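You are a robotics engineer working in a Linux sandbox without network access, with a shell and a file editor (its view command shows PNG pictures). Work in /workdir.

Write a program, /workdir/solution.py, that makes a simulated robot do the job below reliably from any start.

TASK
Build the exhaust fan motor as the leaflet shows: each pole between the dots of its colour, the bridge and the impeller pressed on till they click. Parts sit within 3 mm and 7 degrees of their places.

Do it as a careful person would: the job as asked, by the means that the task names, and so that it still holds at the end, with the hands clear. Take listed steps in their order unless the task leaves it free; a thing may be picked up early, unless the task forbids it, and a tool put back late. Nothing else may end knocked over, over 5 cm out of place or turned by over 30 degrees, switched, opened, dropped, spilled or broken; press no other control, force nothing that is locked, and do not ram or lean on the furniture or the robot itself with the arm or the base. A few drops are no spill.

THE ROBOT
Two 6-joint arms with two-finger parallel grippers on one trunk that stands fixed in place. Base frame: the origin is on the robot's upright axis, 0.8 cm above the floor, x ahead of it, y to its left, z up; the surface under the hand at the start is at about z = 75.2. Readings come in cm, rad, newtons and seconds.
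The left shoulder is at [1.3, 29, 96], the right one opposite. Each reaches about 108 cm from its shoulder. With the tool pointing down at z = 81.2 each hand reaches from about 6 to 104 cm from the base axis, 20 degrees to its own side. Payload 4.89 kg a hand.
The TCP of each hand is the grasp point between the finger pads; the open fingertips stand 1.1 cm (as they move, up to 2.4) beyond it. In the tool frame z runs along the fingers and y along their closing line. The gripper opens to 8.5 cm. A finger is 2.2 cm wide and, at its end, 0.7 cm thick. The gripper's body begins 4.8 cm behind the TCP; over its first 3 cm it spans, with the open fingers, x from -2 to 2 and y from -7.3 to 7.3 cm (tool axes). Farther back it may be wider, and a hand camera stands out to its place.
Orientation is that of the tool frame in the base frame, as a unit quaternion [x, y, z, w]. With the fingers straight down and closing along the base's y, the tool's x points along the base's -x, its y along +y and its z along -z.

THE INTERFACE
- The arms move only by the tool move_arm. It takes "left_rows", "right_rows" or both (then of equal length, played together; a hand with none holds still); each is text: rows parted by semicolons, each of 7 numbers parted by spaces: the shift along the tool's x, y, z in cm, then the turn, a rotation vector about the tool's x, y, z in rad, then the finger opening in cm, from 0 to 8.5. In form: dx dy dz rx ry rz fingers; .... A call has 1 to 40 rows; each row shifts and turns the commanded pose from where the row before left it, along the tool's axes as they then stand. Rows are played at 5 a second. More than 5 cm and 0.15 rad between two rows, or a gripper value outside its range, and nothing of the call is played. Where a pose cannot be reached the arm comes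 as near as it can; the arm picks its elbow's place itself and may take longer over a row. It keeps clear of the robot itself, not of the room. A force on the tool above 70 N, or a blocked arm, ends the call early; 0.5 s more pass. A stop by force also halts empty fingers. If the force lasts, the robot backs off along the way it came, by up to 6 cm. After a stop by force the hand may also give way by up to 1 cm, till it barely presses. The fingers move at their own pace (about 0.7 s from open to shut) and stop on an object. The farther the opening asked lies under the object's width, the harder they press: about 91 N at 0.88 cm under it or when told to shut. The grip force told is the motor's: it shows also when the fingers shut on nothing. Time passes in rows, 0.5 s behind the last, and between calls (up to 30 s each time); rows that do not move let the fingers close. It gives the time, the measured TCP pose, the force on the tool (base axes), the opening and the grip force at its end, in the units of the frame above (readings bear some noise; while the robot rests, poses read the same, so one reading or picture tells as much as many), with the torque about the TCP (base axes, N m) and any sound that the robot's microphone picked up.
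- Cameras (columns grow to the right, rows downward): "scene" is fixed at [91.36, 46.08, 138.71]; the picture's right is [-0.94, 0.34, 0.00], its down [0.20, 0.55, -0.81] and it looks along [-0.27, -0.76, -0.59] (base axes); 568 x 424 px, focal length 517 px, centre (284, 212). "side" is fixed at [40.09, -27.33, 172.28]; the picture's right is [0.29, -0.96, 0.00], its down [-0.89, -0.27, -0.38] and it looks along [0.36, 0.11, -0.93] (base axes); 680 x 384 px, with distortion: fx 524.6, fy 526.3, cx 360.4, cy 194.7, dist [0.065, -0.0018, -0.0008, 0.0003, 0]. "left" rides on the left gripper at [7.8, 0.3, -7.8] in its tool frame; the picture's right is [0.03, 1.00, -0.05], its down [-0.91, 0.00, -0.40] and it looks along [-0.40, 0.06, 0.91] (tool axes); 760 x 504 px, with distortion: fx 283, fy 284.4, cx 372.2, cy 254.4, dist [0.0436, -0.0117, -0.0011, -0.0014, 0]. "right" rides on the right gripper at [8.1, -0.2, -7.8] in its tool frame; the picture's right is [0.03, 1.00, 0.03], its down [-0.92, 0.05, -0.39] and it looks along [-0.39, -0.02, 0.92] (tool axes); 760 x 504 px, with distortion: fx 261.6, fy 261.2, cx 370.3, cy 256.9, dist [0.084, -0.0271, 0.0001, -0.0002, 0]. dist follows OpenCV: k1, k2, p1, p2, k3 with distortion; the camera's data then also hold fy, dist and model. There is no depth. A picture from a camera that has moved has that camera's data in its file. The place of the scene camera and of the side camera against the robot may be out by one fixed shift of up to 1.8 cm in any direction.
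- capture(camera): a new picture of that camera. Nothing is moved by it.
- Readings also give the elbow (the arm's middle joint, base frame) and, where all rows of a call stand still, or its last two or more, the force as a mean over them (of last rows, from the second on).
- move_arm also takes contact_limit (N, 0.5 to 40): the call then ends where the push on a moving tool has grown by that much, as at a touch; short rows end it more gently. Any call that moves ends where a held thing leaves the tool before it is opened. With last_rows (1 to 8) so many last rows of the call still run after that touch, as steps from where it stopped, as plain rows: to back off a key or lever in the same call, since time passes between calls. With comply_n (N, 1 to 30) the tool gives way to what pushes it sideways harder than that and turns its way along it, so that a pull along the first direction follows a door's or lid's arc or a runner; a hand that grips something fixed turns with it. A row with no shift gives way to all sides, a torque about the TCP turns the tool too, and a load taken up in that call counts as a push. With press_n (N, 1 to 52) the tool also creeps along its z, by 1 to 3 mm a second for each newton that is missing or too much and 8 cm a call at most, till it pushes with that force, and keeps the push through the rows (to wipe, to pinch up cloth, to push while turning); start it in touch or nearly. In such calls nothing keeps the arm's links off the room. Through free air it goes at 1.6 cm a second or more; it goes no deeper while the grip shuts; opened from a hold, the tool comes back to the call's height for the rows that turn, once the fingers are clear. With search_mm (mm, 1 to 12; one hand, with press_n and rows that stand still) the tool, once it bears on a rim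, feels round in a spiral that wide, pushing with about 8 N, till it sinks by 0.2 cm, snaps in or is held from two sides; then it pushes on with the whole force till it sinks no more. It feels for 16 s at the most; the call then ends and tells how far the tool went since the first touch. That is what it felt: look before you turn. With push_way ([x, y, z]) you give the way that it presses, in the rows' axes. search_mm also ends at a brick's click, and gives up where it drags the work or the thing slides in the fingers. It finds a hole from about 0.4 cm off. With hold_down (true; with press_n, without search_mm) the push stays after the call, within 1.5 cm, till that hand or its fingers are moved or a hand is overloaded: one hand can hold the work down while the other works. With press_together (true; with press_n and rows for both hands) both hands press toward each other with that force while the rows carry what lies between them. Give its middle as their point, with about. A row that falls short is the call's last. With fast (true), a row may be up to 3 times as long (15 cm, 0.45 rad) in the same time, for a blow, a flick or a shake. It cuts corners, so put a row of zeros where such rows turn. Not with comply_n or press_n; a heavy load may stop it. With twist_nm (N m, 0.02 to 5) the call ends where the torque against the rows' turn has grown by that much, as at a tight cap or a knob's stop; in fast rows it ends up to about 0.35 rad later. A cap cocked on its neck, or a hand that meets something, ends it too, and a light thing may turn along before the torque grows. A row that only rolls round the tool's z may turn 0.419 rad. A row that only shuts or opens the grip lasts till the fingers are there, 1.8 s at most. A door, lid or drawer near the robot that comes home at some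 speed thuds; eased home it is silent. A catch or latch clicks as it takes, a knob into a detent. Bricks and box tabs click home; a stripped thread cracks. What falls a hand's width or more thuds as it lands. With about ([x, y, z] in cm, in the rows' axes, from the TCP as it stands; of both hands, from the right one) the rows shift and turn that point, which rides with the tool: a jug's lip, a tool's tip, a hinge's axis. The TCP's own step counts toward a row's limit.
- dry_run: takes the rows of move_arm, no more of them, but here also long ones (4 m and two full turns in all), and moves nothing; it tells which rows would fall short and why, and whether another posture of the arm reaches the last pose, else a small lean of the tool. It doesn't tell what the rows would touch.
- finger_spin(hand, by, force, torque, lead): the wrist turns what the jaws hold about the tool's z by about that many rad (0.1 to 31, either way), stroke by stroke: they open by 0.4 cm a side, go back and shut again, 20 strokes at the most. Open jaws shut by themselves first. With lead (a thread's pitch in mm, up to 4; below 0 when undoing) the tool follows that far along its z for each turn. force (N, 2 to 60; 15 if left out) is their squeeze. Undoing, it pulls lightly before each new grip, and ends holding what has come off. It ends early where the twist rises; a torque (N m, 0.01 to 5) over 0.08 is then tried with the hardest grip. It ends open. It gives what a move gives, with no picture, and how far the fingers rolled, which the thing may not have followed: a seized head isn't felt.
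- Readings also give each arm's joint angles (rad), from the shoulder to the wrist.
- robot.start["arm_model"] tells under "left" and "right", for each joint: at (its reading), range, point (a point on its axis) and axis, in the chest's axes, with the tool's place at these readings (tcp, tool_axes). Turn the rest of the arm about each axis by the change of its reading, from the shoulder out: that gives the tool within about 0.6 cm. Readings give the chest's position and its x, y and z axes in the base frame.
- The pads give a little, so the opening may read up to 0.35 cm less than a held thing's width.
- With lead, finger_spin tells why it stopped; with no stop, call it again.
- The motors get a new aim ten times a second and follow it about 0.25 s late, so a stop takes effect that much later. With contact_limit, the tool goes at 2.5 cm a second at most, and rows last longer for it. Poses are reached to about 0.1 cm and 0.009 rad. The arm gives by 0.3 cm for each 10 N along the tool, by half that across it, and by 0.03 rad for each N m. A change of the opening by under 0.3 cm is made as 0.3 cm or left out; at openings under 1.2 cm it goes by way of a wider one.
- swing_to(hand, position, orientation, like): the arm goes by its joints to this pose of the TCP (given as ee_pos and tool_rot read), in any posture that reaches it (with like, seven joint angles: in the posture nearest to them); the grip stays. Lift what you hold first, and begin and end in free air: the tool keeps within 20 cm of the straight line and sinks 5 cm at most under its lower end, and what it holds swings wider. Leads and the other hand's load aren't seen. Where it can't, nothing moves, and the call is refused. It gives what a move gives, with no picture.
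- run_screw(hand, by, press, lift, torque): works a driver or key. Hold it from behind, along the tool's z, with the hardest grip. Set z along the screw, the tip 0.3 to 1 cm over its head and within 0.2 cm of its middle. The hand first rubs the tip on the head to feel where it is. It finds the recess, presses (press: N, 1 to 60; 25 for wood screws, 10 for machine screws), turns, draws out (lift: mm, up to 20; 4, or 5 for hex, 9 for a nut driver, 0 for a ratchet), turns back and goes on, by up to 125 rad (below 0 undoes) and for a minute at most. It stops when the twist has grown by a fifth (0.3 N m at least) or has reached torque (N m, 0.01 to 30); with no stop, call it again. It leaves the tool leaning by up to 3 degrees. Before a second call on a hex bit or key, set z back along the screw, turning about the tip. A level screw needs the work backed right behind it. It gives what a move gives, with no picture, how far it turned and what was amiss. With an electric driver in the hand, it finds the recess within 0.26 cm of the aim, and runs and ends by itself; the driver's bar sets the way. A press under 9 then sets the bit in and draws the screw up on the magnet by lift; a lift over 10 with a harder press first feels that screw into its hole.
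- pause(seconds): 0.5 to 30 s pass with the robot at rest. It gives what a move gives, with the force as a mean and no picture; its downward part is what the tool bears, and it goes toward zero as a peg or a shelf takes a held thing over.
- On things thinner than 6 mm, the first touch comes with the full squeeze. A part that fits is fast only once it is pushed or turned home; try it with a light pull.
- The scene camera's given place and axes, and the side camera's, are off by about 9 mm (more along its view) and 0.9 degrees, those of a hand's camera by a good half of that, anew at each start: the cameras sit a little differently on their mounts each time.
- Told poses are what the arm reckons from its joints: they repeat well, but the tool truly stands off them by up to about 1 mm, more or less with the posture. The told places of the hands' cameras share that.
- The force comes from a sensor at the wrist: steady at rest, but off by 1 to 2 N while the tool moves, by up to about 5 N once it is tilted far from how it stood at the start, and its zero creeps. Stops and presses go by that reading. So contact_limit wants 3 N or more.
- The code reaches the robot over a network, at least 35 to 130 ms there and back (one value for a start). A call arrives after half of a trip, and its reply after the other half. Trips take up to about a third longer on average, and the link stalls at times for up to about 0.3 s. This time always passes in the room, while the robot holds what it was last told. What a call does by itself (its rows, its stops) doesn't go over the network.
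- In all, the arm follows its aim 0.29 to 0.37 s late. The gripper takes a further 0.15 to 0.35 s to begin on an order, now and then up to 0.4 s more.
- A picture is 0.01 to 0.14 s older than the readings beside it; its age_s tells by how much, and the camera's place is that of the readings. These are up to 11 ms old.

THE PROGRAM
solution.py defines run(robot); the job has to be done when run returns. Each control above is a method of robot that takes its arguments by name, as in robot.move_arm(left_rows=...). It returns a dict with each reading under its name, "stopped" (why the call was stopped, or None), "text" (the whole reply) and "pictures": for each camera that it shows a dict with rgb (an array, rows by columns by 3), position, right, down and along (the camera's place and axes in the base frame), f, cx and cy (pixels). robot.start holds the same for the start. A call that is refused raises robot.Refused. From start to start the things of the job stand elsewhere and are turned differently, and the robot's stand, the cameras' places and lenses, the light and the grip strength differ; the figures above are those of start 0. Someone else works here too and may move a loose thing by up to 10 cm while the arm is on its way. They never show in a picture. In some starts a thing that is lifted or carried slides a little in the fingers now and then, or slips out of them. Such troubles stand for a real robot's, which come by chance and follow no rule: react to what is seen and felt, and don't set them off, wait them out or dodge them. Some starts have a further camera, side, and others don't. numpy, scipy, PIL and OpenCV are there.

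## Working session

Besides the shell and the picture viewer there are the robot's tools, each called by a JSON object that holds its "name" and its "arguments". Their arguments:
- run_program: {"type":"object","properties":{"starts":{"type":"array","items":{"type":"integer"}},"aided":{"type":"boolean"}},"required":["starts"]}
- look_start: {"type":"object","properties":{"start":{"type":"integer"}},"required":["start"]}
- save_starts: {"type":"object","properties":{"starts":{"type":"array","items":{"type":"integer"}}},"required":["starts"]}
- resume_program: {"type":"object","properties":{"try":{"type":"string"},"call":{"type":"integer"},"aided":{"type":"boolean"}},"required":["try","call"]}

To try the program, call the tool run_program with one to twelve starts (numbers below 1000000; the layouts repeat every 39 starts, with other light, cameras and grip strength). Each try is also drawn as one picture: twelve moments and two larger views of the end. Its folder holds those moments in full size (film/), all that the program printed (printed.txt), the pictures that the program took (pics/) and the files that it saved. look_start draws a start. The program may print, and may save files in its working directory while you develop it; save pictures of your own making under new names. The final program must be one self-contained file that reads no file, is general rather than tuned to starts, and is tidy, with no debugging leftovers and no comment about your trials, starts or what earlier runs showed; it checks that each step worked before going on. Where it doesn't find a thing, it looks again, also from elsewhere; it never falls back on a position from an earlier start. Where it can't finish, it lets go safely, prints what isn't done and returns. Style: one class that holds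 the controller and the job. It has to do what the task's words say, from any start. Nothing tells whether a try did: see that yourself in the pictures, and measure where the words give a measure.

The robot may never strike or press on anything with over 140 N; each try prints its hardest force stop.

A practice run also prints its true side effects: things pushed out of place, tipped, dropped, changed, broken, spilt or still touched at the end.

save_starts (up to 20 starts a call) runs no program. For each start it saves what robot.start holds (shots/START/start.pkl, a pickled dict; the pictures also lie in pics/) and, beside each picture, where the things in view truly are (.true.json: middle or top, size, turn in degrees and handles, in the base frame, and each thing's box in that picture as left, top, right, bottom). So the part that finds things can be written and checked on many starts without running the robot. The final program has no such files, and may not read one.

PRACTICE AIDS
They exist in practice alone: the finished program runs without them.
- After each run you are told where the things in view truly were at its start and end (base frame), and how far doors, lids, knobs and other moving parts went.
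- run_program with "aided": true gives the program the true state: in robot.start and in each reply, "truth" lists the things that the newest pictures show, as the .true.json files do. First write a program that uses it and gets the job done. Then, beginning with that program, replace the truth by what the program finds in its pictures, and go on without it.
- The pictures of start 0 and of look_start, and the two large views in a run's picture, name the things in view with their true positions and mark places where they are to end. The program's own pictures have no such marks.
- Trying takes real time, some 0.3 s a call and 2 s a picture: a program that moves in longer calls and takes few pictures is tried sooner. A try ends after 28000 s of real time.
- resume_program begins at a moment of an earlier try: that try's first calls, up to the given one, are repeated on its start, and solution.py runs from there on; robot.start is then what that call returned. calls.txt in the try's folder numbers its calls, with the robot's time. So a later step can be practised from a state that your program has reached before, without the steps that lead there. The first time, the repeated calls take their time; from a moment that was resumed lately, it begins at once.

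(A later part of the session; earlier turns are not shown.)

```bash
cd /workdir && wc -l src/*.py && cat src/d_job.py
```

```text
  210 src/a_geom.py
  165 src/b_parts.py
  119 src/c2_search.py
  165 src/c_vision.py
  698 src/d_job.py
   49 src/y_dev.py
    5 src/z_dev.py
   10 src/z_e1.py
    4 src/z_e2.py
   56 src/z_exp.py
    4 src/z_run.py
 1485 total


# ---------------------------------------------------------------- the job

ROUGH_RIM_HEIGHT = 80.7
SURVEY = [(4, 16, 22, 1.3, 0), (6, 15, 22, 0, .4), (5, 17, 22, -.6, 0), (-9, -7, 23, -.9, .3), (-9, -13, 23, -1.6, 0),
          (6, -12, 23, -.4, .1)]
STEPS = [('red pole', 'blue pole'), ('separator',), ('rotor',), ('bridge',), ('impeller',)]
WORK_AREA = grid(np.arange(-28, 18, .6), np.arange(-27, 28, .6), [0])
CLICK_TRAVEL = .7
# Shares of a body's edges that a picture has to bear out.
FAIR, SURE = .42, .66
# How far a pose may be out: of any part, of one known to rest, and of one between the pads (in the tool's axes).
FREE, LEVEL, PINCHED = [.2, .2, .1, .04, .04, .1], [.12, .12, .02, .004, .004, .03], [.25, .1, .2, .03, .08, .03]


def backed(tool, distance):
    """The tool drawn back as steeply upward as the plane of its pads allows."""
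    return shift(distance * unit(Z - tool[2, 1] * tool[:3, 1])) @ tool


def vacant(points, others):
    """Which points lie in none of the other bodies."""
    return np.all([gaps(body, moved(inverse(pose), points), .3) > .12 for body, pose in others] + [np.ones(len(points))], 0)


def lying(up):
    """A turn that brings this axis of a part upward."""
    return inverse(axes(X if up[1] else Y, up))


class Trouble(Exception):
    """A step did not work."""


class MotorBuilder:
    def __init__(self, robot):
        self.robot = robot
        self.state = robot.start
        self.aim = self.tool()
        self.opening = 8.5
        self.sounds = ''
        joints = np.array(robot.start['arm_model']['right']['point']) + robot.start['chest position']
        self.shoulder = joints[0]
        self.brackets = []
        self.mount = np.eye(4)
        self.hands = {}
        self.station = self.frame = self.room = self.load = self.last_seen = None
        self.parts = []
        self.kinds = {}
        self.random = np.random.default_rng(0)

    # ---- the arm

    def tool(self):
        pose = shift(self.state['right_ee_pos'])
        pose[:3, :3] = Rotation.from_quat(self.state['right_tool_rot']).as_matrix()
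        return pose

    def hand(self, opening=None):
        opening = round(self.opening if opening is None else opening, 1)
        if opening not in self.hands:
            self.hands[opening] = hand_shape(opening)
        return self.hands[opening]

    def posture(self, tool):
        """The forearm's far end for a tool pose, and the wrist's roll."""
        wrist = moved(tool, -24.2 * Z)
        out = wrist - self.shoulder
        heading = np.arctan2(out[1], out[0]) - np.arcsin(13.4 / max(norm(out[:2]), 14))
        side = np.array([-np.sin(heading), np.cos(heading), 0])
        ahead = unit(np.cross(tool[:3, 2], side))
        return wrist - 10 * ahead - 13.4 * side, np.arctan2(ahead @ tool[:3, 1], -ahead @ tool[:3, 0])

    def reachable(self, tool, spare=0.):
        """Whether the arm gets there with its forearm off the wall, the leaflet and the work."""
        end, roll = self.posture(tool)
        x, y, z = moved(inverse(self.station), end)
        clear = y > WALL + 6.5 + spare and z > (14 if x > -22 else 8) and x < 9 + .6 * z
        return clear and 22 < norm(end - self.shoulder) < 81.2 - spare and abs(roll) < 2.9 - .2 * spare

    def path(self, start, end, step=4.):
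        """Poses from start to end on a straight line, the wrist rolling the way that its joint allows."""
        first, last = self.posture(start)[1], self.posture(end)[1]
        sweep = abs(last - first) + 1.5 * norm(end[:3, 2] - start[:3, 2]) + norm(end[:2, 3] - start[:2, 3]) / 60
        count = int(max(norm(end[:3, 3] - start[:3, 3]) / step, sweep / .13)) + 1
        poses = []
        for share in np.arange(1, count + 1) / count:
            blend = start + share * (end - start)
            pose = axes(Y, blend[:3, 2], blend[:3, 3])
            poses.append(pose @ turn(Z * (first + share * (last - first) - self.posture(pose)[1])))
        return poses

    def play(self, poses, **options):
        """Moves through the poses; gives why the arm stopped early, or None."""
        for begin in range(0, len(poses), 40):
            rows, before = [], self.aim
            for pose in poses[begin:begin + 40]:
                step = inverse(before) @ pose
                rows.append(' '.join(f'{value:.5f}' for value in (*step[:3, 3], *rotvec(step), self.opening)))
                before = pose
            try:
                self.state = self.robot.move_arm(right_rows=';'.join(rows), **options)
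            except self.robot.Refused as refusal:
                raise Trouble(f'the arm refused a move: {refusal}')
            self.sounds += ''.join(line for line in self.state['text'].splitlines() if line.startswith('heard'))
            gave_way = self.state['stopped'] or 'press_n' in options or 'comply_n' in options
            self.aim = self.tool() if gave_way else before
            if self.load and not self.holding():
                part, self.load = self.load, None
                part.pose = self.tool() @ part.hold
                self.forget(part)
                raise Trouble(f'the {part.kind.name} slipped out of the fingers')
            if self.state['stopped']:
                return self.state['stopped']
        return None

    def route(self, goals, step):
        poses = [self.aim]
        for goal in goals:
            poses += self.path(poses[-1], goal, step)
        return poses[1:]

    def move(self, *goals, step=4.):
        stopped = self.play(self.route(goals, step) + [goals[-1]])
        if stopped:
            raise Trouble(stopped)

    def feel(self, *goals, step):
        """Moves through the goals till something is touched; tells whether it was."""
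        return bool(self.play(self.route(goals, step), contact_limit=5.))

    def fingers(self, opening):
        self.opening = float(np.clip(opening, 0, 8.5))
        self.play([self.aim] * 4)

    def lowest(self, tool):
        """The height of the lowest point of the hand and its load."""
        corners = self.hand().corners
        if self.load:
            corners = np.r_[corners, moved(self.load.hold, self.load.kind.body.corners)]
        return moved(tool, corners)[:, 2].min()

    def headroom(self):
        """How high the hand keeps over the board: over any part, while one is unaccounted for."""
        return 11.5 if self.missing() else 5.

    def travel(self, goal):
        """Goes up, across over all that stands on the way, and down to the goal."""
        cloud = self.cloud()
        across = [self.aim] + self.path(self.aim, goal)
        height = self.station[2, 3] + self.headroom()
        for pose in across:
            height = max(height, cloud[norm(cloud[:, :2] - pose[:2, 3]) < 11, 2].max(initial=0) + 1.2)
        rise = max(height - self.lowest(pose) + pose[2, 3] for pose in across)
        start, end = (shift(Z * max(rise - pose[2, 3], 0)) @ pose for pose in (self.aim, goal))
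        for pull in (0, 3, 6, 10):
            middle = self.path(start, end, 2.)
            middle = shift(self.station[:3, :3] @ [-pull, pull, 0]) @ middle[len(middle) // 2]
            if all(self.reachable(pose, -.4) for pose in self.path(start, middle) + self.path(middle, end)[:-1]):
                break
        self.move(start, middle, end, goal)

    # ---- what stands where

    def bodies(self, but=None):
        return [(self.frame_body, self.frame)] + [(part.kind.body, part.pose) for part in self.parts
                                                  if part is not but and part is not self.load]

    def cloud(self, but=None):
        bodies = self.bodies(but) + [(self.holders, self.station)]
        return np.vstack([moved(pose, np.r_[body.skin, body.edges[:, :3]]) for body, pose in bodies])

    def clearance(self, tool, opening, cloud):
        hand = self.hand(opening)
        cloud = cloud[cloud[:, 2] > moved(tool, hand.corners)[:, 2].min() - 1]
        return gap(hand, moved(inverse(tool), cloud), 1.), gap(self.room, moved(inverse(self.station) @ tool, hand.corners))

    # ---- the camera

    def snap(self):
        view = make_view(self.robot.capture(camera='right')['pictures']['right'])
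        self.brackets.append(inverse(self.tool()) @ view.told)
        mean = np.median(self.brackets, 0)
        bracket = axes(mean[:3, 1], mean[:3, 2], mean[:3, 3])
        view.pose, view.tool = view.told @ self.mount, view.told @ inverse(bracket)
        fingers = Record(solids=self.hand(self.state['right_grip_width']).solids[4:])
        view.screens = [(fingers, inverse(bracket))]
        return view

    def viewpoint(self, target, distance, heading, tilt, lean=0.):
        """The tool pose that looks at the target; the camera stands on the side opposite to the heading."""
        tool = turn(-lean * X) @ turn(Z * heading) @ turn(Y * tilt) @ DOWN
        bracket = self.brackets[0]
        return shift(target - moved(tool @ bracket, distance * Z)) @ tool

    def look(self, target, distance, heading=0., tilt=0.):
        """A picture of the target, from as near the asked side as the wall and the things allow."""
        cloud = self.cloud()
        for extra, back, lean in sorted(grid([0, 3, 6, 10], [0, .2, .4], [0, .15, .3, .45, .6, .75]).tolist(),
                                        key=lambda change: np.dot(change, [.1, 1.2, 1])):
            tool = self.viewpoint(target, distance + extra, heading, tilt, lean)
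            tool = shift(target) @ turn(-back * Y) @ shift(-target) @ tool
            if self.reachable(tool, 1.) and self.lowest(tool) > self.station[2, 3] + self.headroom() - .5:
                things, room = self.clearance(tool, self.opening, cloud)
                if things >= 1 and room > 2:
                    self.travel(tool)
                    return self.snap()
        raise Trouble('there is no free place to look from')

    def find_frame(self):
        """A first picture of the frame's dots, from afar."""
        for x, y in ((60, -27), (68, -27), (54, -22), (72, -20)):
            self.move(shift(x, y, 104) @ turn(-.1 * Y) @ DOWN)
            view = self.snap()
            dots = find_dots(view, ROUGH_RIM_HEIGHT)
            if dots:
                self.station = self.frame = dots.pose
                return view
        raise Trouble('the motor frame was not found')

    def calibrate(self, views):
        """Measures the frame, the kit's scale and how the camera truly sits, on the frame's dots."""
        sightings = [(view, find_dots(view, self.frame[2, 3] + RIM)) for view in views]
        sightings = [(view, dots) for view, dots in sightings if dots and norm((dots.pose - self.frame)[:2, 3]) < 4]
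        if len(sightings) < 3:
            raise Trouble('the dots on the frame were not made out')
        spread = np.array([.5, .5, 1, .02, .02, .02, 5, 5, 5, .002, .002, .2, .1])

        def errors(x):
            places = moved(self.station @ nudge(x[6:12]), DOTS * (1 + x[12]))
            misses = [project(view, places[dots.which], view.told @ nudge(x)) - dots.pixels for view, dots in sightings]
            return np.r_[np.concatenate(misses).ravel(), .3 * x / spread]

        x = least_squares(errors, np.zeros(13), loss='soft_l1', f_scale=.3).x
        self.mount, self.frame, self.scale = nudge(x), self.station @ nudge(x[6:12]), 1 + x[12]
        self.station = axes(self.frame[:3, 1], Z, self.frame[:3, 3])
        self.frame_body, self.holders = shape(frame_pieces(), self.scale), shape(holder_pieces(), self.scale)
        self.room, self.kinds = room_shape(self.scale), make_kinds(self.scale)
        votes = np.zeros(4)
        for view, dots in sightings:
            np.add.at(votes, dots.which // 2, dots.colours - .5)
        self.slot_colours = ['blue' if vote > 0 else 'red' for vote in votes]
        board = moved(self.station, grid(np.arange(-7., 10), np.r_[-22:-11, 12:23], [0]))
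        for view in views:
            view.pose = view.told @ self.mount
        self.wood = np.median(np.vstack([sample(tint(view), project(view, board[in_sight(view, board)])) for view in views]), 0)

    def survey(self, swing=0.):
        """Pictures of the whole work place."""
        self.opening = 8.5
        return [self.look(moved(self.station, [x, y, 2]), distance, heading + swing, tilt) for x, y, distance, heading, tilt in SURVEY]

    def get_bearings(self):
        self.robot.move_arm(left_rows=';'.join(['3 3 -1.2 0 0 0 8.5'] * 5))
        views = [self.find_frame()]
        for distance, heading in ((24, -1.9), (20, 1.9), (17.5, .6)):
            self.move(self.viewpoint(moved(self.frame, RIM * Z), distance, heading, .1))
            views.append(self.snap())
        self.calibrate(views)
        views += self.survey()
        self.calibrate(views)
        return views

    # ---- finding parts

    def ground(self, points):
        """The height of the board or the bench under each point."""
        plan = moved(inverse(self.station), points)[..., :2] / self.scale
        return self.station[2, 3] - BOARD_THICKNESS * self.scale * ((plan < BOARD[0]) | (plan > BOARD[2])).any(-1)

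    def likely_places(self, views, kind, places, others):
        """Those of the places that are free and show the kind's main paint in most pictures."""
        places = places[vacant(places, others)]
        shown, seen = np.zeros((2, len(places)))
        for view in views:
            paint = cv2.blur(np.float32(view.maps['paint'][list(PAINTS).index(kind.paint)]), (3, 3))
            paint = cv2.dilate(paint, np.ones((33, 33), np.uint8))
            pixels = project(view, places)
            clear = (places - view.pose[:3, 3]) @ view.pose[:3, 2] < sample(view.maps['depth'], pixels)
            shown, seen = shown + clear * sample(paint, pixels), seen + clear
        share = shown / (seen + .5)
        return places[share > max(.6 * share.max(initial=0), .2)]

    def resting_poses(self, views, kind, area, up, others):
        """Poses of the balance point all over the area, with this side of the part up."""
        corners = moved(lying(up), kind.body.corners - kind.balance)
        folds = kind.folds if up[2] else 1
        count = int(2 * PI * norm(corners[:, :2]).max() / .7 / folds) + 1 if folds else 1
        turns = np.array([(turn(Z * 2 * PI * k / count / max(folds, 1)) @ lying(up))[:3, :3] for k in range(count)])
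        places = np.c_[area[:, :2], self.ground(area) - corners[:, 2].min()]
        if kind.name == 'bridge':
            places = np.r_[places, places + RAIL * self.scale * Z]
        places = self.likely_places(views, kind, places, others)
        return stack(np.tile(turns, (len(places), 1, 1)), np.repeat(places, count, 0))

    def loose_poses(self, views, kind, area, others, count=250000):
        """Poses of the balance point at any height and slant, as of a part that leans on something or sticks in a seat."""
< truncated lines 312-431 >
... price += self.crowding(end, width + .5, cloud, (0,), .4)
                best = min(best, (price, goal), key=lambda entry: entry[0])
        return best

    def choose_grip(self, part, goals):
        """The best grip that both takes the part and sets it at one of the goals; None if there is none."""
        cloud, body = self.cloud(part), part.kind.body
        own = moved(part.pose, np.r_[body.skin, body.edges[:, :3]])
        near_start = cloud[norm(cloud - part.pose[:3, 3]) < 22]
        best, least = Record(cost=np.inf), min(goal.cost for goal in goals)
        for hold in self.holds(part):
            tool, width = hold.tool, hold.way.width
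            if hold.cost + least > best.cost - .3:
                break
            if not self.within_reach(tool) or gap(self.hand(width + .3), moved(inverse(tool), own), .2) < .08:
                continue
            cost, opening = min((self.crowding(tool, width + play, near_start, (0, 1.5), .6) + price, width + play)
                                for play, price in ((1.2, 0), (.6, .3)))
            cost += hold.cost + .15 * abs(self.posture(tool)[1])
            if cost + least < best.cost:
                price, goal = self.choose_goal(inverse(tool) @ part.pose, width, goals, cloud, best.cost - cost)
                if cost + price < best.cost:
                    best = Record(cost=cost + price, tool=tool, way=hold.way, opening=opening, goal=goal, goals=goals)
        return best if best.cost < np.inf else None

    def plan(self, part):
        """A grip that seats the part, else one that sets it down more upright, else one that brings it into the open."""
        return (self.choose_grip(part, self.seat_goals(part.kind)) or self.choose_grip(part, self.rest_goals(part, True))
                or self.choose_grip(part, self.rest_goals(part, False)))

    # ---- where parts go

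    def seats_for(self, kind):
        return [seat for seat in range(len(kind.seats)) if 'pole' not in kind.name or self.slot_colours[seat] in kind.name]

    def open_seats(self, kind):
        taken = [part.seat for part in self.parts if part.kind is kind]
        return [seat for seat in self.seats_for(kind) if seat not in taken]

    def seat_goals(self, kind):
        """Poses in the open seats. The pockets beside the posts admit fewer grips, so the others are kept for last."""
        count = 12 if kind.round_seat else kind.folds
        return [Record(seat=seat, pose=self.frame @ kind.seats[seat] @ turn(Z * k * 2 * PI / count) @ way, entry=kind.entry,
                       cost=.6 * (kind.name == 'separator' and seat % 2 == 0))
                for seat in self.open_seats(kind) for k in range(count) for way in kind.ways_up]

    def rest_goals(self, part, better):
        """Poses on a free spot to set the part down in; if better, only ones that are upright or nearer to it.

        A lying part is best left with its top end away from the wall.
        """
        kind, cloud = part.kind, self.cloud(part)
        spots = moved(self.station, grid([-19, -21], [4, 10, -2, 16], [0]))
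        spot = max(spots, key=lambda each: min(norm((cloud - each)[:, :2]).min(), kind.radius + 4))
        goals = []
        for up, angle in ((up, angle) for up in kind.ups for angle in np.arange(12) * PI / 6):
            if up[2] == 1 or up[2] > part.pose[2, 2] + .3 or not better:
                pose = turn(Z * angle) @ lying(up)
                middle, lowest = moved(pose, kind.balance), moved(pose, kind.body.corners)[:, 2].min()
                pose = shift(*(spot - middle)[:2], self.ground(spot) - lowest) @ pose
                cost = 10 - 4 * up[2] - 1.5 * pose[1, 2]
                goals += [Record(seat=None, pose=pose @ way, cost=cost, entry=.7) for way in kind.ways_up]
        return goals

    def seat_of(self, kind, pose):
        """The open seat in which a part with this pose sits (or waits for its click), or None."""
        for goal in self.seat_goals(kind):
            off = moved(pose, kind.balance) - moved(goal.pose, kind.balance)
            angle = norm((pose - goal.pose)[:3, 2]) if kind.round_seat else norm(rotvec(inverse(goal.pose) @ pose))
            if norm(off[:2]) < .24 and -.3 < off[2] < (CLICK_TRAVEL if kind.clicks else .2) and angle < .1:
                return goal.seat
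        return None

    # ---- handling a part

    def holding(self):
        return abs(self.state['right_grip_width'] - self.load.width) < .22

    def take(self, part, grip):
        kind, others = part.kind, self.bodies(part)
        hold = inverse(grip.tool) @ part.pose
        self.opening = grip.opening
        tips = moved(grip.tool, grid([-1.1, 1.1], [-self.opening / 2, self.opening / 2], [fingertip(self.opening)]))
        rise = moved(part.pose, kind.body.corners)[:, 2].max() + .9 - tips[:, 2].min()
        self.travel(backed(grip.tool, rise))
        pose, share = fit([self.snap()], kind.body, part.pose, LEVEL, others)
        if share < FAIR or norm((pose - part.pose)[:3, 3]) > .35:
            raise Trouble(f'the {kind.name} has been moved')
        tool = pose @ inverse(hold)
        self.feel(backed(tool, rise - .5), tool, step=.4)
        if norm((self.tool() - tool)[:3, 3]) > .45:
            raise Trouble(f'the fingers met something on the way to the {kind.name}')
        self.fingers(grip.way.width - grip.way.squeeze)
        part.width = self.state['right_grip_width']
        if abs(part.width - grip.way.width) > .25 or self.state['right_grip_force'] < 4:
            raise Trouble(f'the fingers did not get the {kind.name}')
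        part.hold, self.load = inverse(self.tool()) @ pose, part
        self.move(shift(1.5 * Z) @ self.aim, step=.6)

    def measure_hold(self, view):
        """Finds how the load sits in the fingers, also if it has slid."""
        part, others, pads = self.load, self.bodies(), view.tool @ shift(1.8 * Z)
        kind = part.kind
        pose, share = fit([view], kind.body, view.tool @ part.hold, PINCHED, others, pads)
        prepare(view, self.wood, others)
        x, z, angle = grid(np.arange(-1.5, 1.6, .15), np.arange(-1.2, 2.5, .15), np.arange(-.9, .91, .05)).T
        slides = stack(Rotation.from_rotvec(np.outer(angle, Y)).as_matrix(), np.c_[x, 0 * x, z])
        tried = pads @ slides @ inverse(pads) @ view.tool @ part.hold @ shift(kind.balance)
        share += .06
        for start in tried[leaders(tried, np.dot([1, .45], rate([view], kind, tried, 1.)), 4, .4)]:
            slid = fit([view], kind.body, start @ shift(-kind.balance), PINCHED, others, pads)
            pose, share = max((pose, share), slid, key=lambda entry: entry[1])
        if share < FAIR:
            raise Trouble(f'the {kind.name} was not made out between the fingers')
        part.hold = inverse(view.tool) @ pose

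    def line_up(self, goal, goals):
        """Brings the load just over the goal, by sight. Gives the goal that it can reach and that goal's pose as seen."""
        part = self.load
        for attempt in range(4):
            over = shift((goal.entry + .9) * Z) @ goal.pose @ inverse(part.hold)
            if norm((over - self.aim)[:2, 3]) < 1 and norm(rotvec(inverse(over) @ self.aim)) < .1:
                self.move(over, step=1.)
            else:
                self.travel(over)
            view, before = self.snap(), part.hold
            self.measure_hold(view)
            corners = part.kind.body.corners
            if norm(moved(before, corners) - moved(part.hold, corners)).max() < .5:
                break
            cloud = self.cloud()
            goal = (self.choose_goal(part.hold, part.width, [goal], cloud)[1]
                    or self.choose_goal(part.hold, part.width, goals, cloud)[1])
            if not goal:
                raise Trouble(f'the {part.kind.name} slid too far in the fingers')
        others = self.bodies()[1:] + [(part.kind.body, view.tool @ part.hold)]
        frame, share = fit([view], self.frame_body, self.frame, [.08, .08, .04, .002, .002, .004], others)
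        seen = frame @ inverse(self.frame) @ goal.pose if share > FAIR and goal.seat is not None else goal.pose
        self.move(shift((goal.entry + .35) * Z) @ seen @ inverse(part.hold))
        return goal, seen

    def height_over(self, pose):
        """How far the load still is above this pose."""
        return (moved(self.tool() @ self.load.hold, self.load.kind.balance) - moved(pose, self.load.kind.balance))[2]

    def press(self, force, **options):
        self.play([self.aim] * 6, press_n=force, push_way=(-self.aim[2, :3]).tolist(), **options)

    def clicked(self):
        return any(sound in self.sounds for sound in ('snap', 'click'))

    def put(self, goal, goals):
        """Lowers the load into the goal till it bears, presses it home if it clicks, and lets it go."""
        part, kind = self.load, self.load.kind
        for attempt in range(4):
            goal, seat = self.line_up(goal, goals)
            clicks = kind.clicks and goal.seat is not None
            slack, self.sounds = CLICK_TRAVEL if clicks else .3, ''
            self.feel(shift(-.4 * Z) @ seat @ inverse(part.hold), step=.15)
            if self.height_over(seat) > slack and goal.seat is not None and attempt:
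                self.press(9, search_mm=1 + attempt)
            if self.height_over(seat) <= slack:
                break
            self.move(shift((goal.entry + .6 - self.height_over(seat)) * Z) @ self.aim, step=.5)
        else:
            raise Trouble(f'the {kind.name} does not go in')
        for force in (10, 18, 26, 33) if clicks else ():
            if not self.clicked() and self.height_over(seat) > -.2:
                self.press(force)
        part.clicked = clicks and self.clicked()
        self.release()

    def release(self):
        part, self.load = self.load, None
        part.pose, self.aim = self.tool() @ part.hold, self.tool()
        self.fingers(part.width + .5)
        self.move(backed(self.aim, 5.5), step=1.2)

    def check_seated(self, part):
        """Looks whether the part sits in its seat, from a second side if one picture leaves a doubt."""
        pose, share = fit([self.snap()], part.kind.body, part.pose, [.15, .15, .1, .04, .04, .05], self.bodies(part))
        part.pose = pose
        if share < SURE or self.seat_of(part.kind, pose) is None:
            self.examine(part)
        part.seat = self.seat_of(part.kind, part.pose)
        if part.seat is None:
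            raise Trouble(f'the {part.kind.name} does not sit right')

    def press_home(self, part):
        """Pushes with the fingertips on a part that lies on its seat, till it clicks."""
        height, self.opening = part.kind.clicks
        tool = shift(moved(part.pose, height * self.scale * Z) + fingertip(self.opening) * Z) @ axes(self.station[:3, 1], -Z)
        self.travel(backed(tool, 4))
        self.sounds = ''
        if not self.feel(backed(tool, -.6), step=.3):
            raise Trouble(f'the {part.kind.name} was not felt on its seat')
        for force in (20, 35, 45, 52):
            if not self.clicked():
                self.press(force)
        part.clicked = self.clicked()
        self.move(backed(self.aim, 5), step=1.2)
        if not part.clicked:
            part.seat = None
            raise Trouble(f'the {part.kind.name} did not click')

    def advance(self, names):
        """Brings one part of these kinds into its seat, or into a pose from which it can go there."""
        for part in self.parts:
            if part.kind.name in names and part.kind.clicks and part.seat is not None:
                return self.press_home(part)
        self.round_up()
        plans = [(part, self.plan(part)) for part in self.parts if part.kind.name in names and part.seat is None]
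        if not plans:
            raise Trouble(f'no further {names[0].split()[-1]} was found')
        part, _ = min(plans, key=lambda plan: (plan[1].cost if plan[1] else 99) + plan[0].misses)
        self.examine(part)
        part.misses += 1
        grip = self.plan(part)
        if not grip:
            raise Trouble(f'the {part.kind.name} cannot be gripped as it lies')
        self.take(part, grip)
        self.put(grip.goal, grip.goals)
        return None if grip.goal.seat is None else self.check_seated(part)

    def free_hand(self):
        """After a setback: sets down what is still held, and lifts the open hand clear."""
        part = self.load
        if not part:
            self.fingers(max(self.opening, self.state['right_grip_width'] + .5 * (self.state['right_grip_force'] > 4)))
            return self.move(backed(self.aim, np.clip(self.station[2, 3] + 14 - self.lowest(self.aim), 0, 6)), step=1.5)
        self.move(shift(3 * Z) @ self.aim, step=1.)
        goals = self.rest_goals(part, False)
        goal = self.choose_goal(part.hold, part.width, goals, self.cloud())[1]
        pose = goal.pose if goal else shift((goals[0].pose - self.aim @ part.hold)[:3, 3]) @ self.aim @ part.hold
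        self.travel(shift(5 * Z) @ pose @ inverse(part.hold))
        self.feel(shift(-9 * Z) @ self.aim, step=.25)
        return self.release()

    def undone(self, names):
        """What is left to do for these kinds of part, in words."""
        kinds = [self.kinds[name] for name in names]
        left = [f'{len(self.open_seats(kind))} x {kind.name} not in place' for kind in kinds if self.open_seats(kind)]
        return left + [f'{part.kind.name} not clicked on' for part in self.parts
                       if part.kind.name in names and part.kind.clicks and part.seat is not None and not part.clicked]

    def recover(self):
        for _ in range(3):
            try:
                return self.free_hand()
            except Trouble as trouble:
                print(f'While freeing the hand: {trouble}.')
        raise Trouble('the hand could not be freed')

    def assemble(self):
        self.take_stock(self.get_bearings())
        for step in STEPS:
            setbacks = 0
            for _ in range(20):
                if not self.undone(step) or setbacks > 8:
                    break
                try:
                    self.advance(step)
                except Trouble as trouble:
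                    print(f'Setback: {trouble}.')
                    setbacks += 1
                    self.recover()
            if self.undone(step):
                raise Trouble('a step could not be finished')

    def build(self):
        try:
            self.assemble()
        except Trouble as trouble:
            print(f'Stopped: {trouble}.')
        try:
            if self.kinds and not self.load:
                self.travel(self.station @ shift(-20, 8, 26) @ DOWN)
        except Trouble as trouble:
            print(f'The hand did not get back: {trouble}.')
        left = self.undone(self.kinds) if self.kinds else ['nothing is built']
        print('Not done: ' + '; '.join(left) + '.' if left else 'The motor is built.')
```

```bash
cd /workdir && sed -n 308,435p src/d_job.py
```

```text
        """Refines a pose; gives it with a merit that tells how well the pictures bear it out."""
        pose, share = fit(views, kind.body, pose, spread, others)
        middle = np.array([pose @ shift(kind.balance)])
        rivals = [each for each in self.kinds.values() if each.name.split()[-1] == kind.name.split()[-1]]
        paints = {each.name: rate(views, each, middle, 1.)[1, 0] for each in rivals}
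        possible = vacant(middle[:, :3, 3], others[1:])[0] and max(paints, key=paints.get) == kind.name
        return Record(pose=pose, merit=possible * share * min(.5 + 2 * paints[kind.name], 1))

    def find(self, kind, views):
        """The best match for a further part of this kind in the pictures."""
        area, others = moved(self.station, WORK_AREA), self.bodies()
        for view in views:
            prepare(view, self.wood, others)

        def best_of(poses, loose, count):
            poses = climb(views, kind, poses, loose, 20 * count) if len(poses) else poses
            return [self.judge(views, kind, pose @ shift(-kind.balance), others)
                    for pose in poses[vacant(poses[:, :3, 3], others)][:count]]

        found = [each for up in kind.ups for each in best_of(self.resting_poses(views, kind, area, up, others), False, 3)]
        if not any(each.merit > SURE for each in found):
            found += best_of(self.loose_poses(views, kind, area, others), True, 12)
        best = max(found, key=lambda each: each.merit, default=Record(pose=self.frame, merit=0.))
        twins = [self.judge(views, kind, best.pose @ twin, others) for twin in kind.twins]
        return max([best] + twins, key=lambda each: each.merit)

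    def missing(self):
        """The kinds of which a part is unaccounted for, once for each such part."""
        return [kind for kind in self.kinds.values()
                for _ in range(len(self.seats_for(kind)) - sum(part.kind is kind for part in self.parts))]

    def take_stock(self, views):
        """Checks the loose parts that the pictures show, and looks in them for those that aren't where they were."""
        for part in [part for part in self.parts if part.seat is None]:
            body, others = part.kind.body, self.bodies(part)
            showing = [view for view in views if shown_share(view, body, part.pose, others) > .6
                       and norm((view.pose - part.pose)[:3, 3]) < 30]
            if showing:
                pose, share = fit(showing, body, part.pose, FREE if len(showing) > 1 else LEVEL, others)
                if share < FAIR:
                    self.forget(part)
                elif len(showing) > 1:
                    part.pose = pose
        for kind in sorted(self.missing(), key=lambda each: list(PAINTS).index(each.paint)):
            found = self.find(kind, views)
            if found.merit > FAIR + .05:
                self.parts.append(Record(kind=kind, pose=found.pose, seat=self.seat_of(kind, found.pose), clicked=False, misses=0))

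    def forget(self, part):
        self.parts = [each for each in self.parts if each is not part]
        self.last_seen = np.r_[moved(part.pose, part.kind.balance)[:2], self.station[2, 3] + 2]

    def round_up(self):
        """Looks for missing parts: where one was last seen, then all over the work place."""
        views = []
        if self.missing() and self.last_seen is not None:
            views += [self.look(self.last_seen, 22, heading, tilt) for heading, tilt in ((-1.2, 0), (0, .3), (1.2, 0))]
            self.take_stock(views)
        if self.missing():
            self.take_stock(views + self.survey(self.random.uniform(-.6, .6)))

    def examine(self, part):
        """Measures a part from close by, from two sides."""
        middle, side = moved(part.pose, part.kind.balance), np.copysign(.8, self.posture(self.aim)[1])
        swing = self.random.uniform(-.5, .5) * bool(part.misses)
        self.opening = 7.
        self.take_stock([self.look(middle, 13 + part.kind.radius / 2, heading + swing, 0) for heading in (-side, side)])
        if not any(each is part for each in self.parts):
            raise Trouble(f'the {part.kind.name} is no longer where it was')

    # ---- choosing a grip

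    def holds(self, part):
        """Tool poses that could grip the part as it lies, the handiest first."""
        found = []
        offsets = grid([0, -.4, .4, -.8, .8], [0.], [0, -.25, .25, -.5, .5])
        for way in part.kind.grips:
            across = part.pose[:3, :3] @ way.axis
            if abs(across[2]) > .65:
                continue
            inward = unit(across * across[2] - Z)
            for sign, lean in grid([1, -1], np.radians([0, 8, -8, 16, -16, 22, -22, 28, -28, 36, -36, 45, -45, 54, -54])):
                facing = axes(sign * across, inward) @ turn(Y * lean)
                for spot in moved(part.pose, way.spots):
                    face = (moved(part.pose, way.face) - spot) @ facing[:3, :3] - offsets[:, None]
                    covered = (np.abs(face[..., 0]) < 1.05) & (face[..., 2] < -.05) & (face[..., 2] > -3.6)
                    for offset, points, under in zip(offsets, face, covered):
                        extent = norm(points[under][:, ::2].std(0)) if under.sum() > 3 else 0
                        if extent > .14:
                            cost = way.cost + 2 * abs(lean) + .5 / extent + .6 * norm(offset) + 2 * abs(across[2])
                            tool = shift(spot) @ facing @ shift(offset - fingertip(way.width) * Z)
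                            found.append(Record(cost=cost, tool=tool, way=way))
        return sorted(found, key=lambda hold: hold.cost)

    def crowding(self, tool, opening, cloud, heights, wanted):
        """The price of having the hand here and on the way out from here; infinite where it touches something."""
        things, room = np.min([self.clearance(backed(tool, height), opening, cloud) for height in heights], 0)
        return np.inf if min(things, room) < .04 else 20 * max(wanted - things, 0) ** 2

    def within_reach(self, tool):
        return tool[2, 2] < -.55 and self.reachable(tool, .6) and self.reachable(backed(tool, 5))

    def choose_goal(self, hold, width, goals, cloud, limit=np.inf):
        """The price and the best of the goals for a part that has the pose hold in the tool's axes."""
        ends = [(goal, goal.pose @ inverse(hold)) for goal in goals]
        ends = [(goal.cost + .15 * abs(self.posture(end)[1]) + 2 * (1 + end[2, 2]), goal, end)
                for goal, end in ends if self.within_reach(end)]
        best = np.inf, None
        for price, goal, end in sorted(ends, key=lambda entry: entry[0]):
            if price < min(limit, best[0]):
                price += self.crowding(end, width + .5, cloud, (0,), .4)
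                best = min(best, (price, goal), key=lambda entry: entry[0])
        return best

    def choose_grip(self, part, goals):
        """The best grip that both takes the part and sets it at one of the goals; None if there is none."""
        cloud, body = self.cloud(part), part.kind.body
        own = moved(part.pose, np.r_[body.skin, body.edges[:, :3]])
        near_start = cloud[norm(cloud - part.pose[:3, 3]) < 22]
        best, least = Record(cost=np.inf), min(goal.cost for goal in goals)
        for hold in self.holds(part):
            tool, width = hold.tool, hold.way.width
            if hold.cost + least > best.cost - .3:
                break
            if not self.within_reach(tool) or gap(self.hand(width + .3), moved(inverse(tool), own), .2) < .08:
                continue
            cost, opening = min((self.crowding(tool, width + play, near_start, (0, 1.5), .6) + price, width + play)
                                for play, price in ((1.2, 0), (.6, .3)))
```

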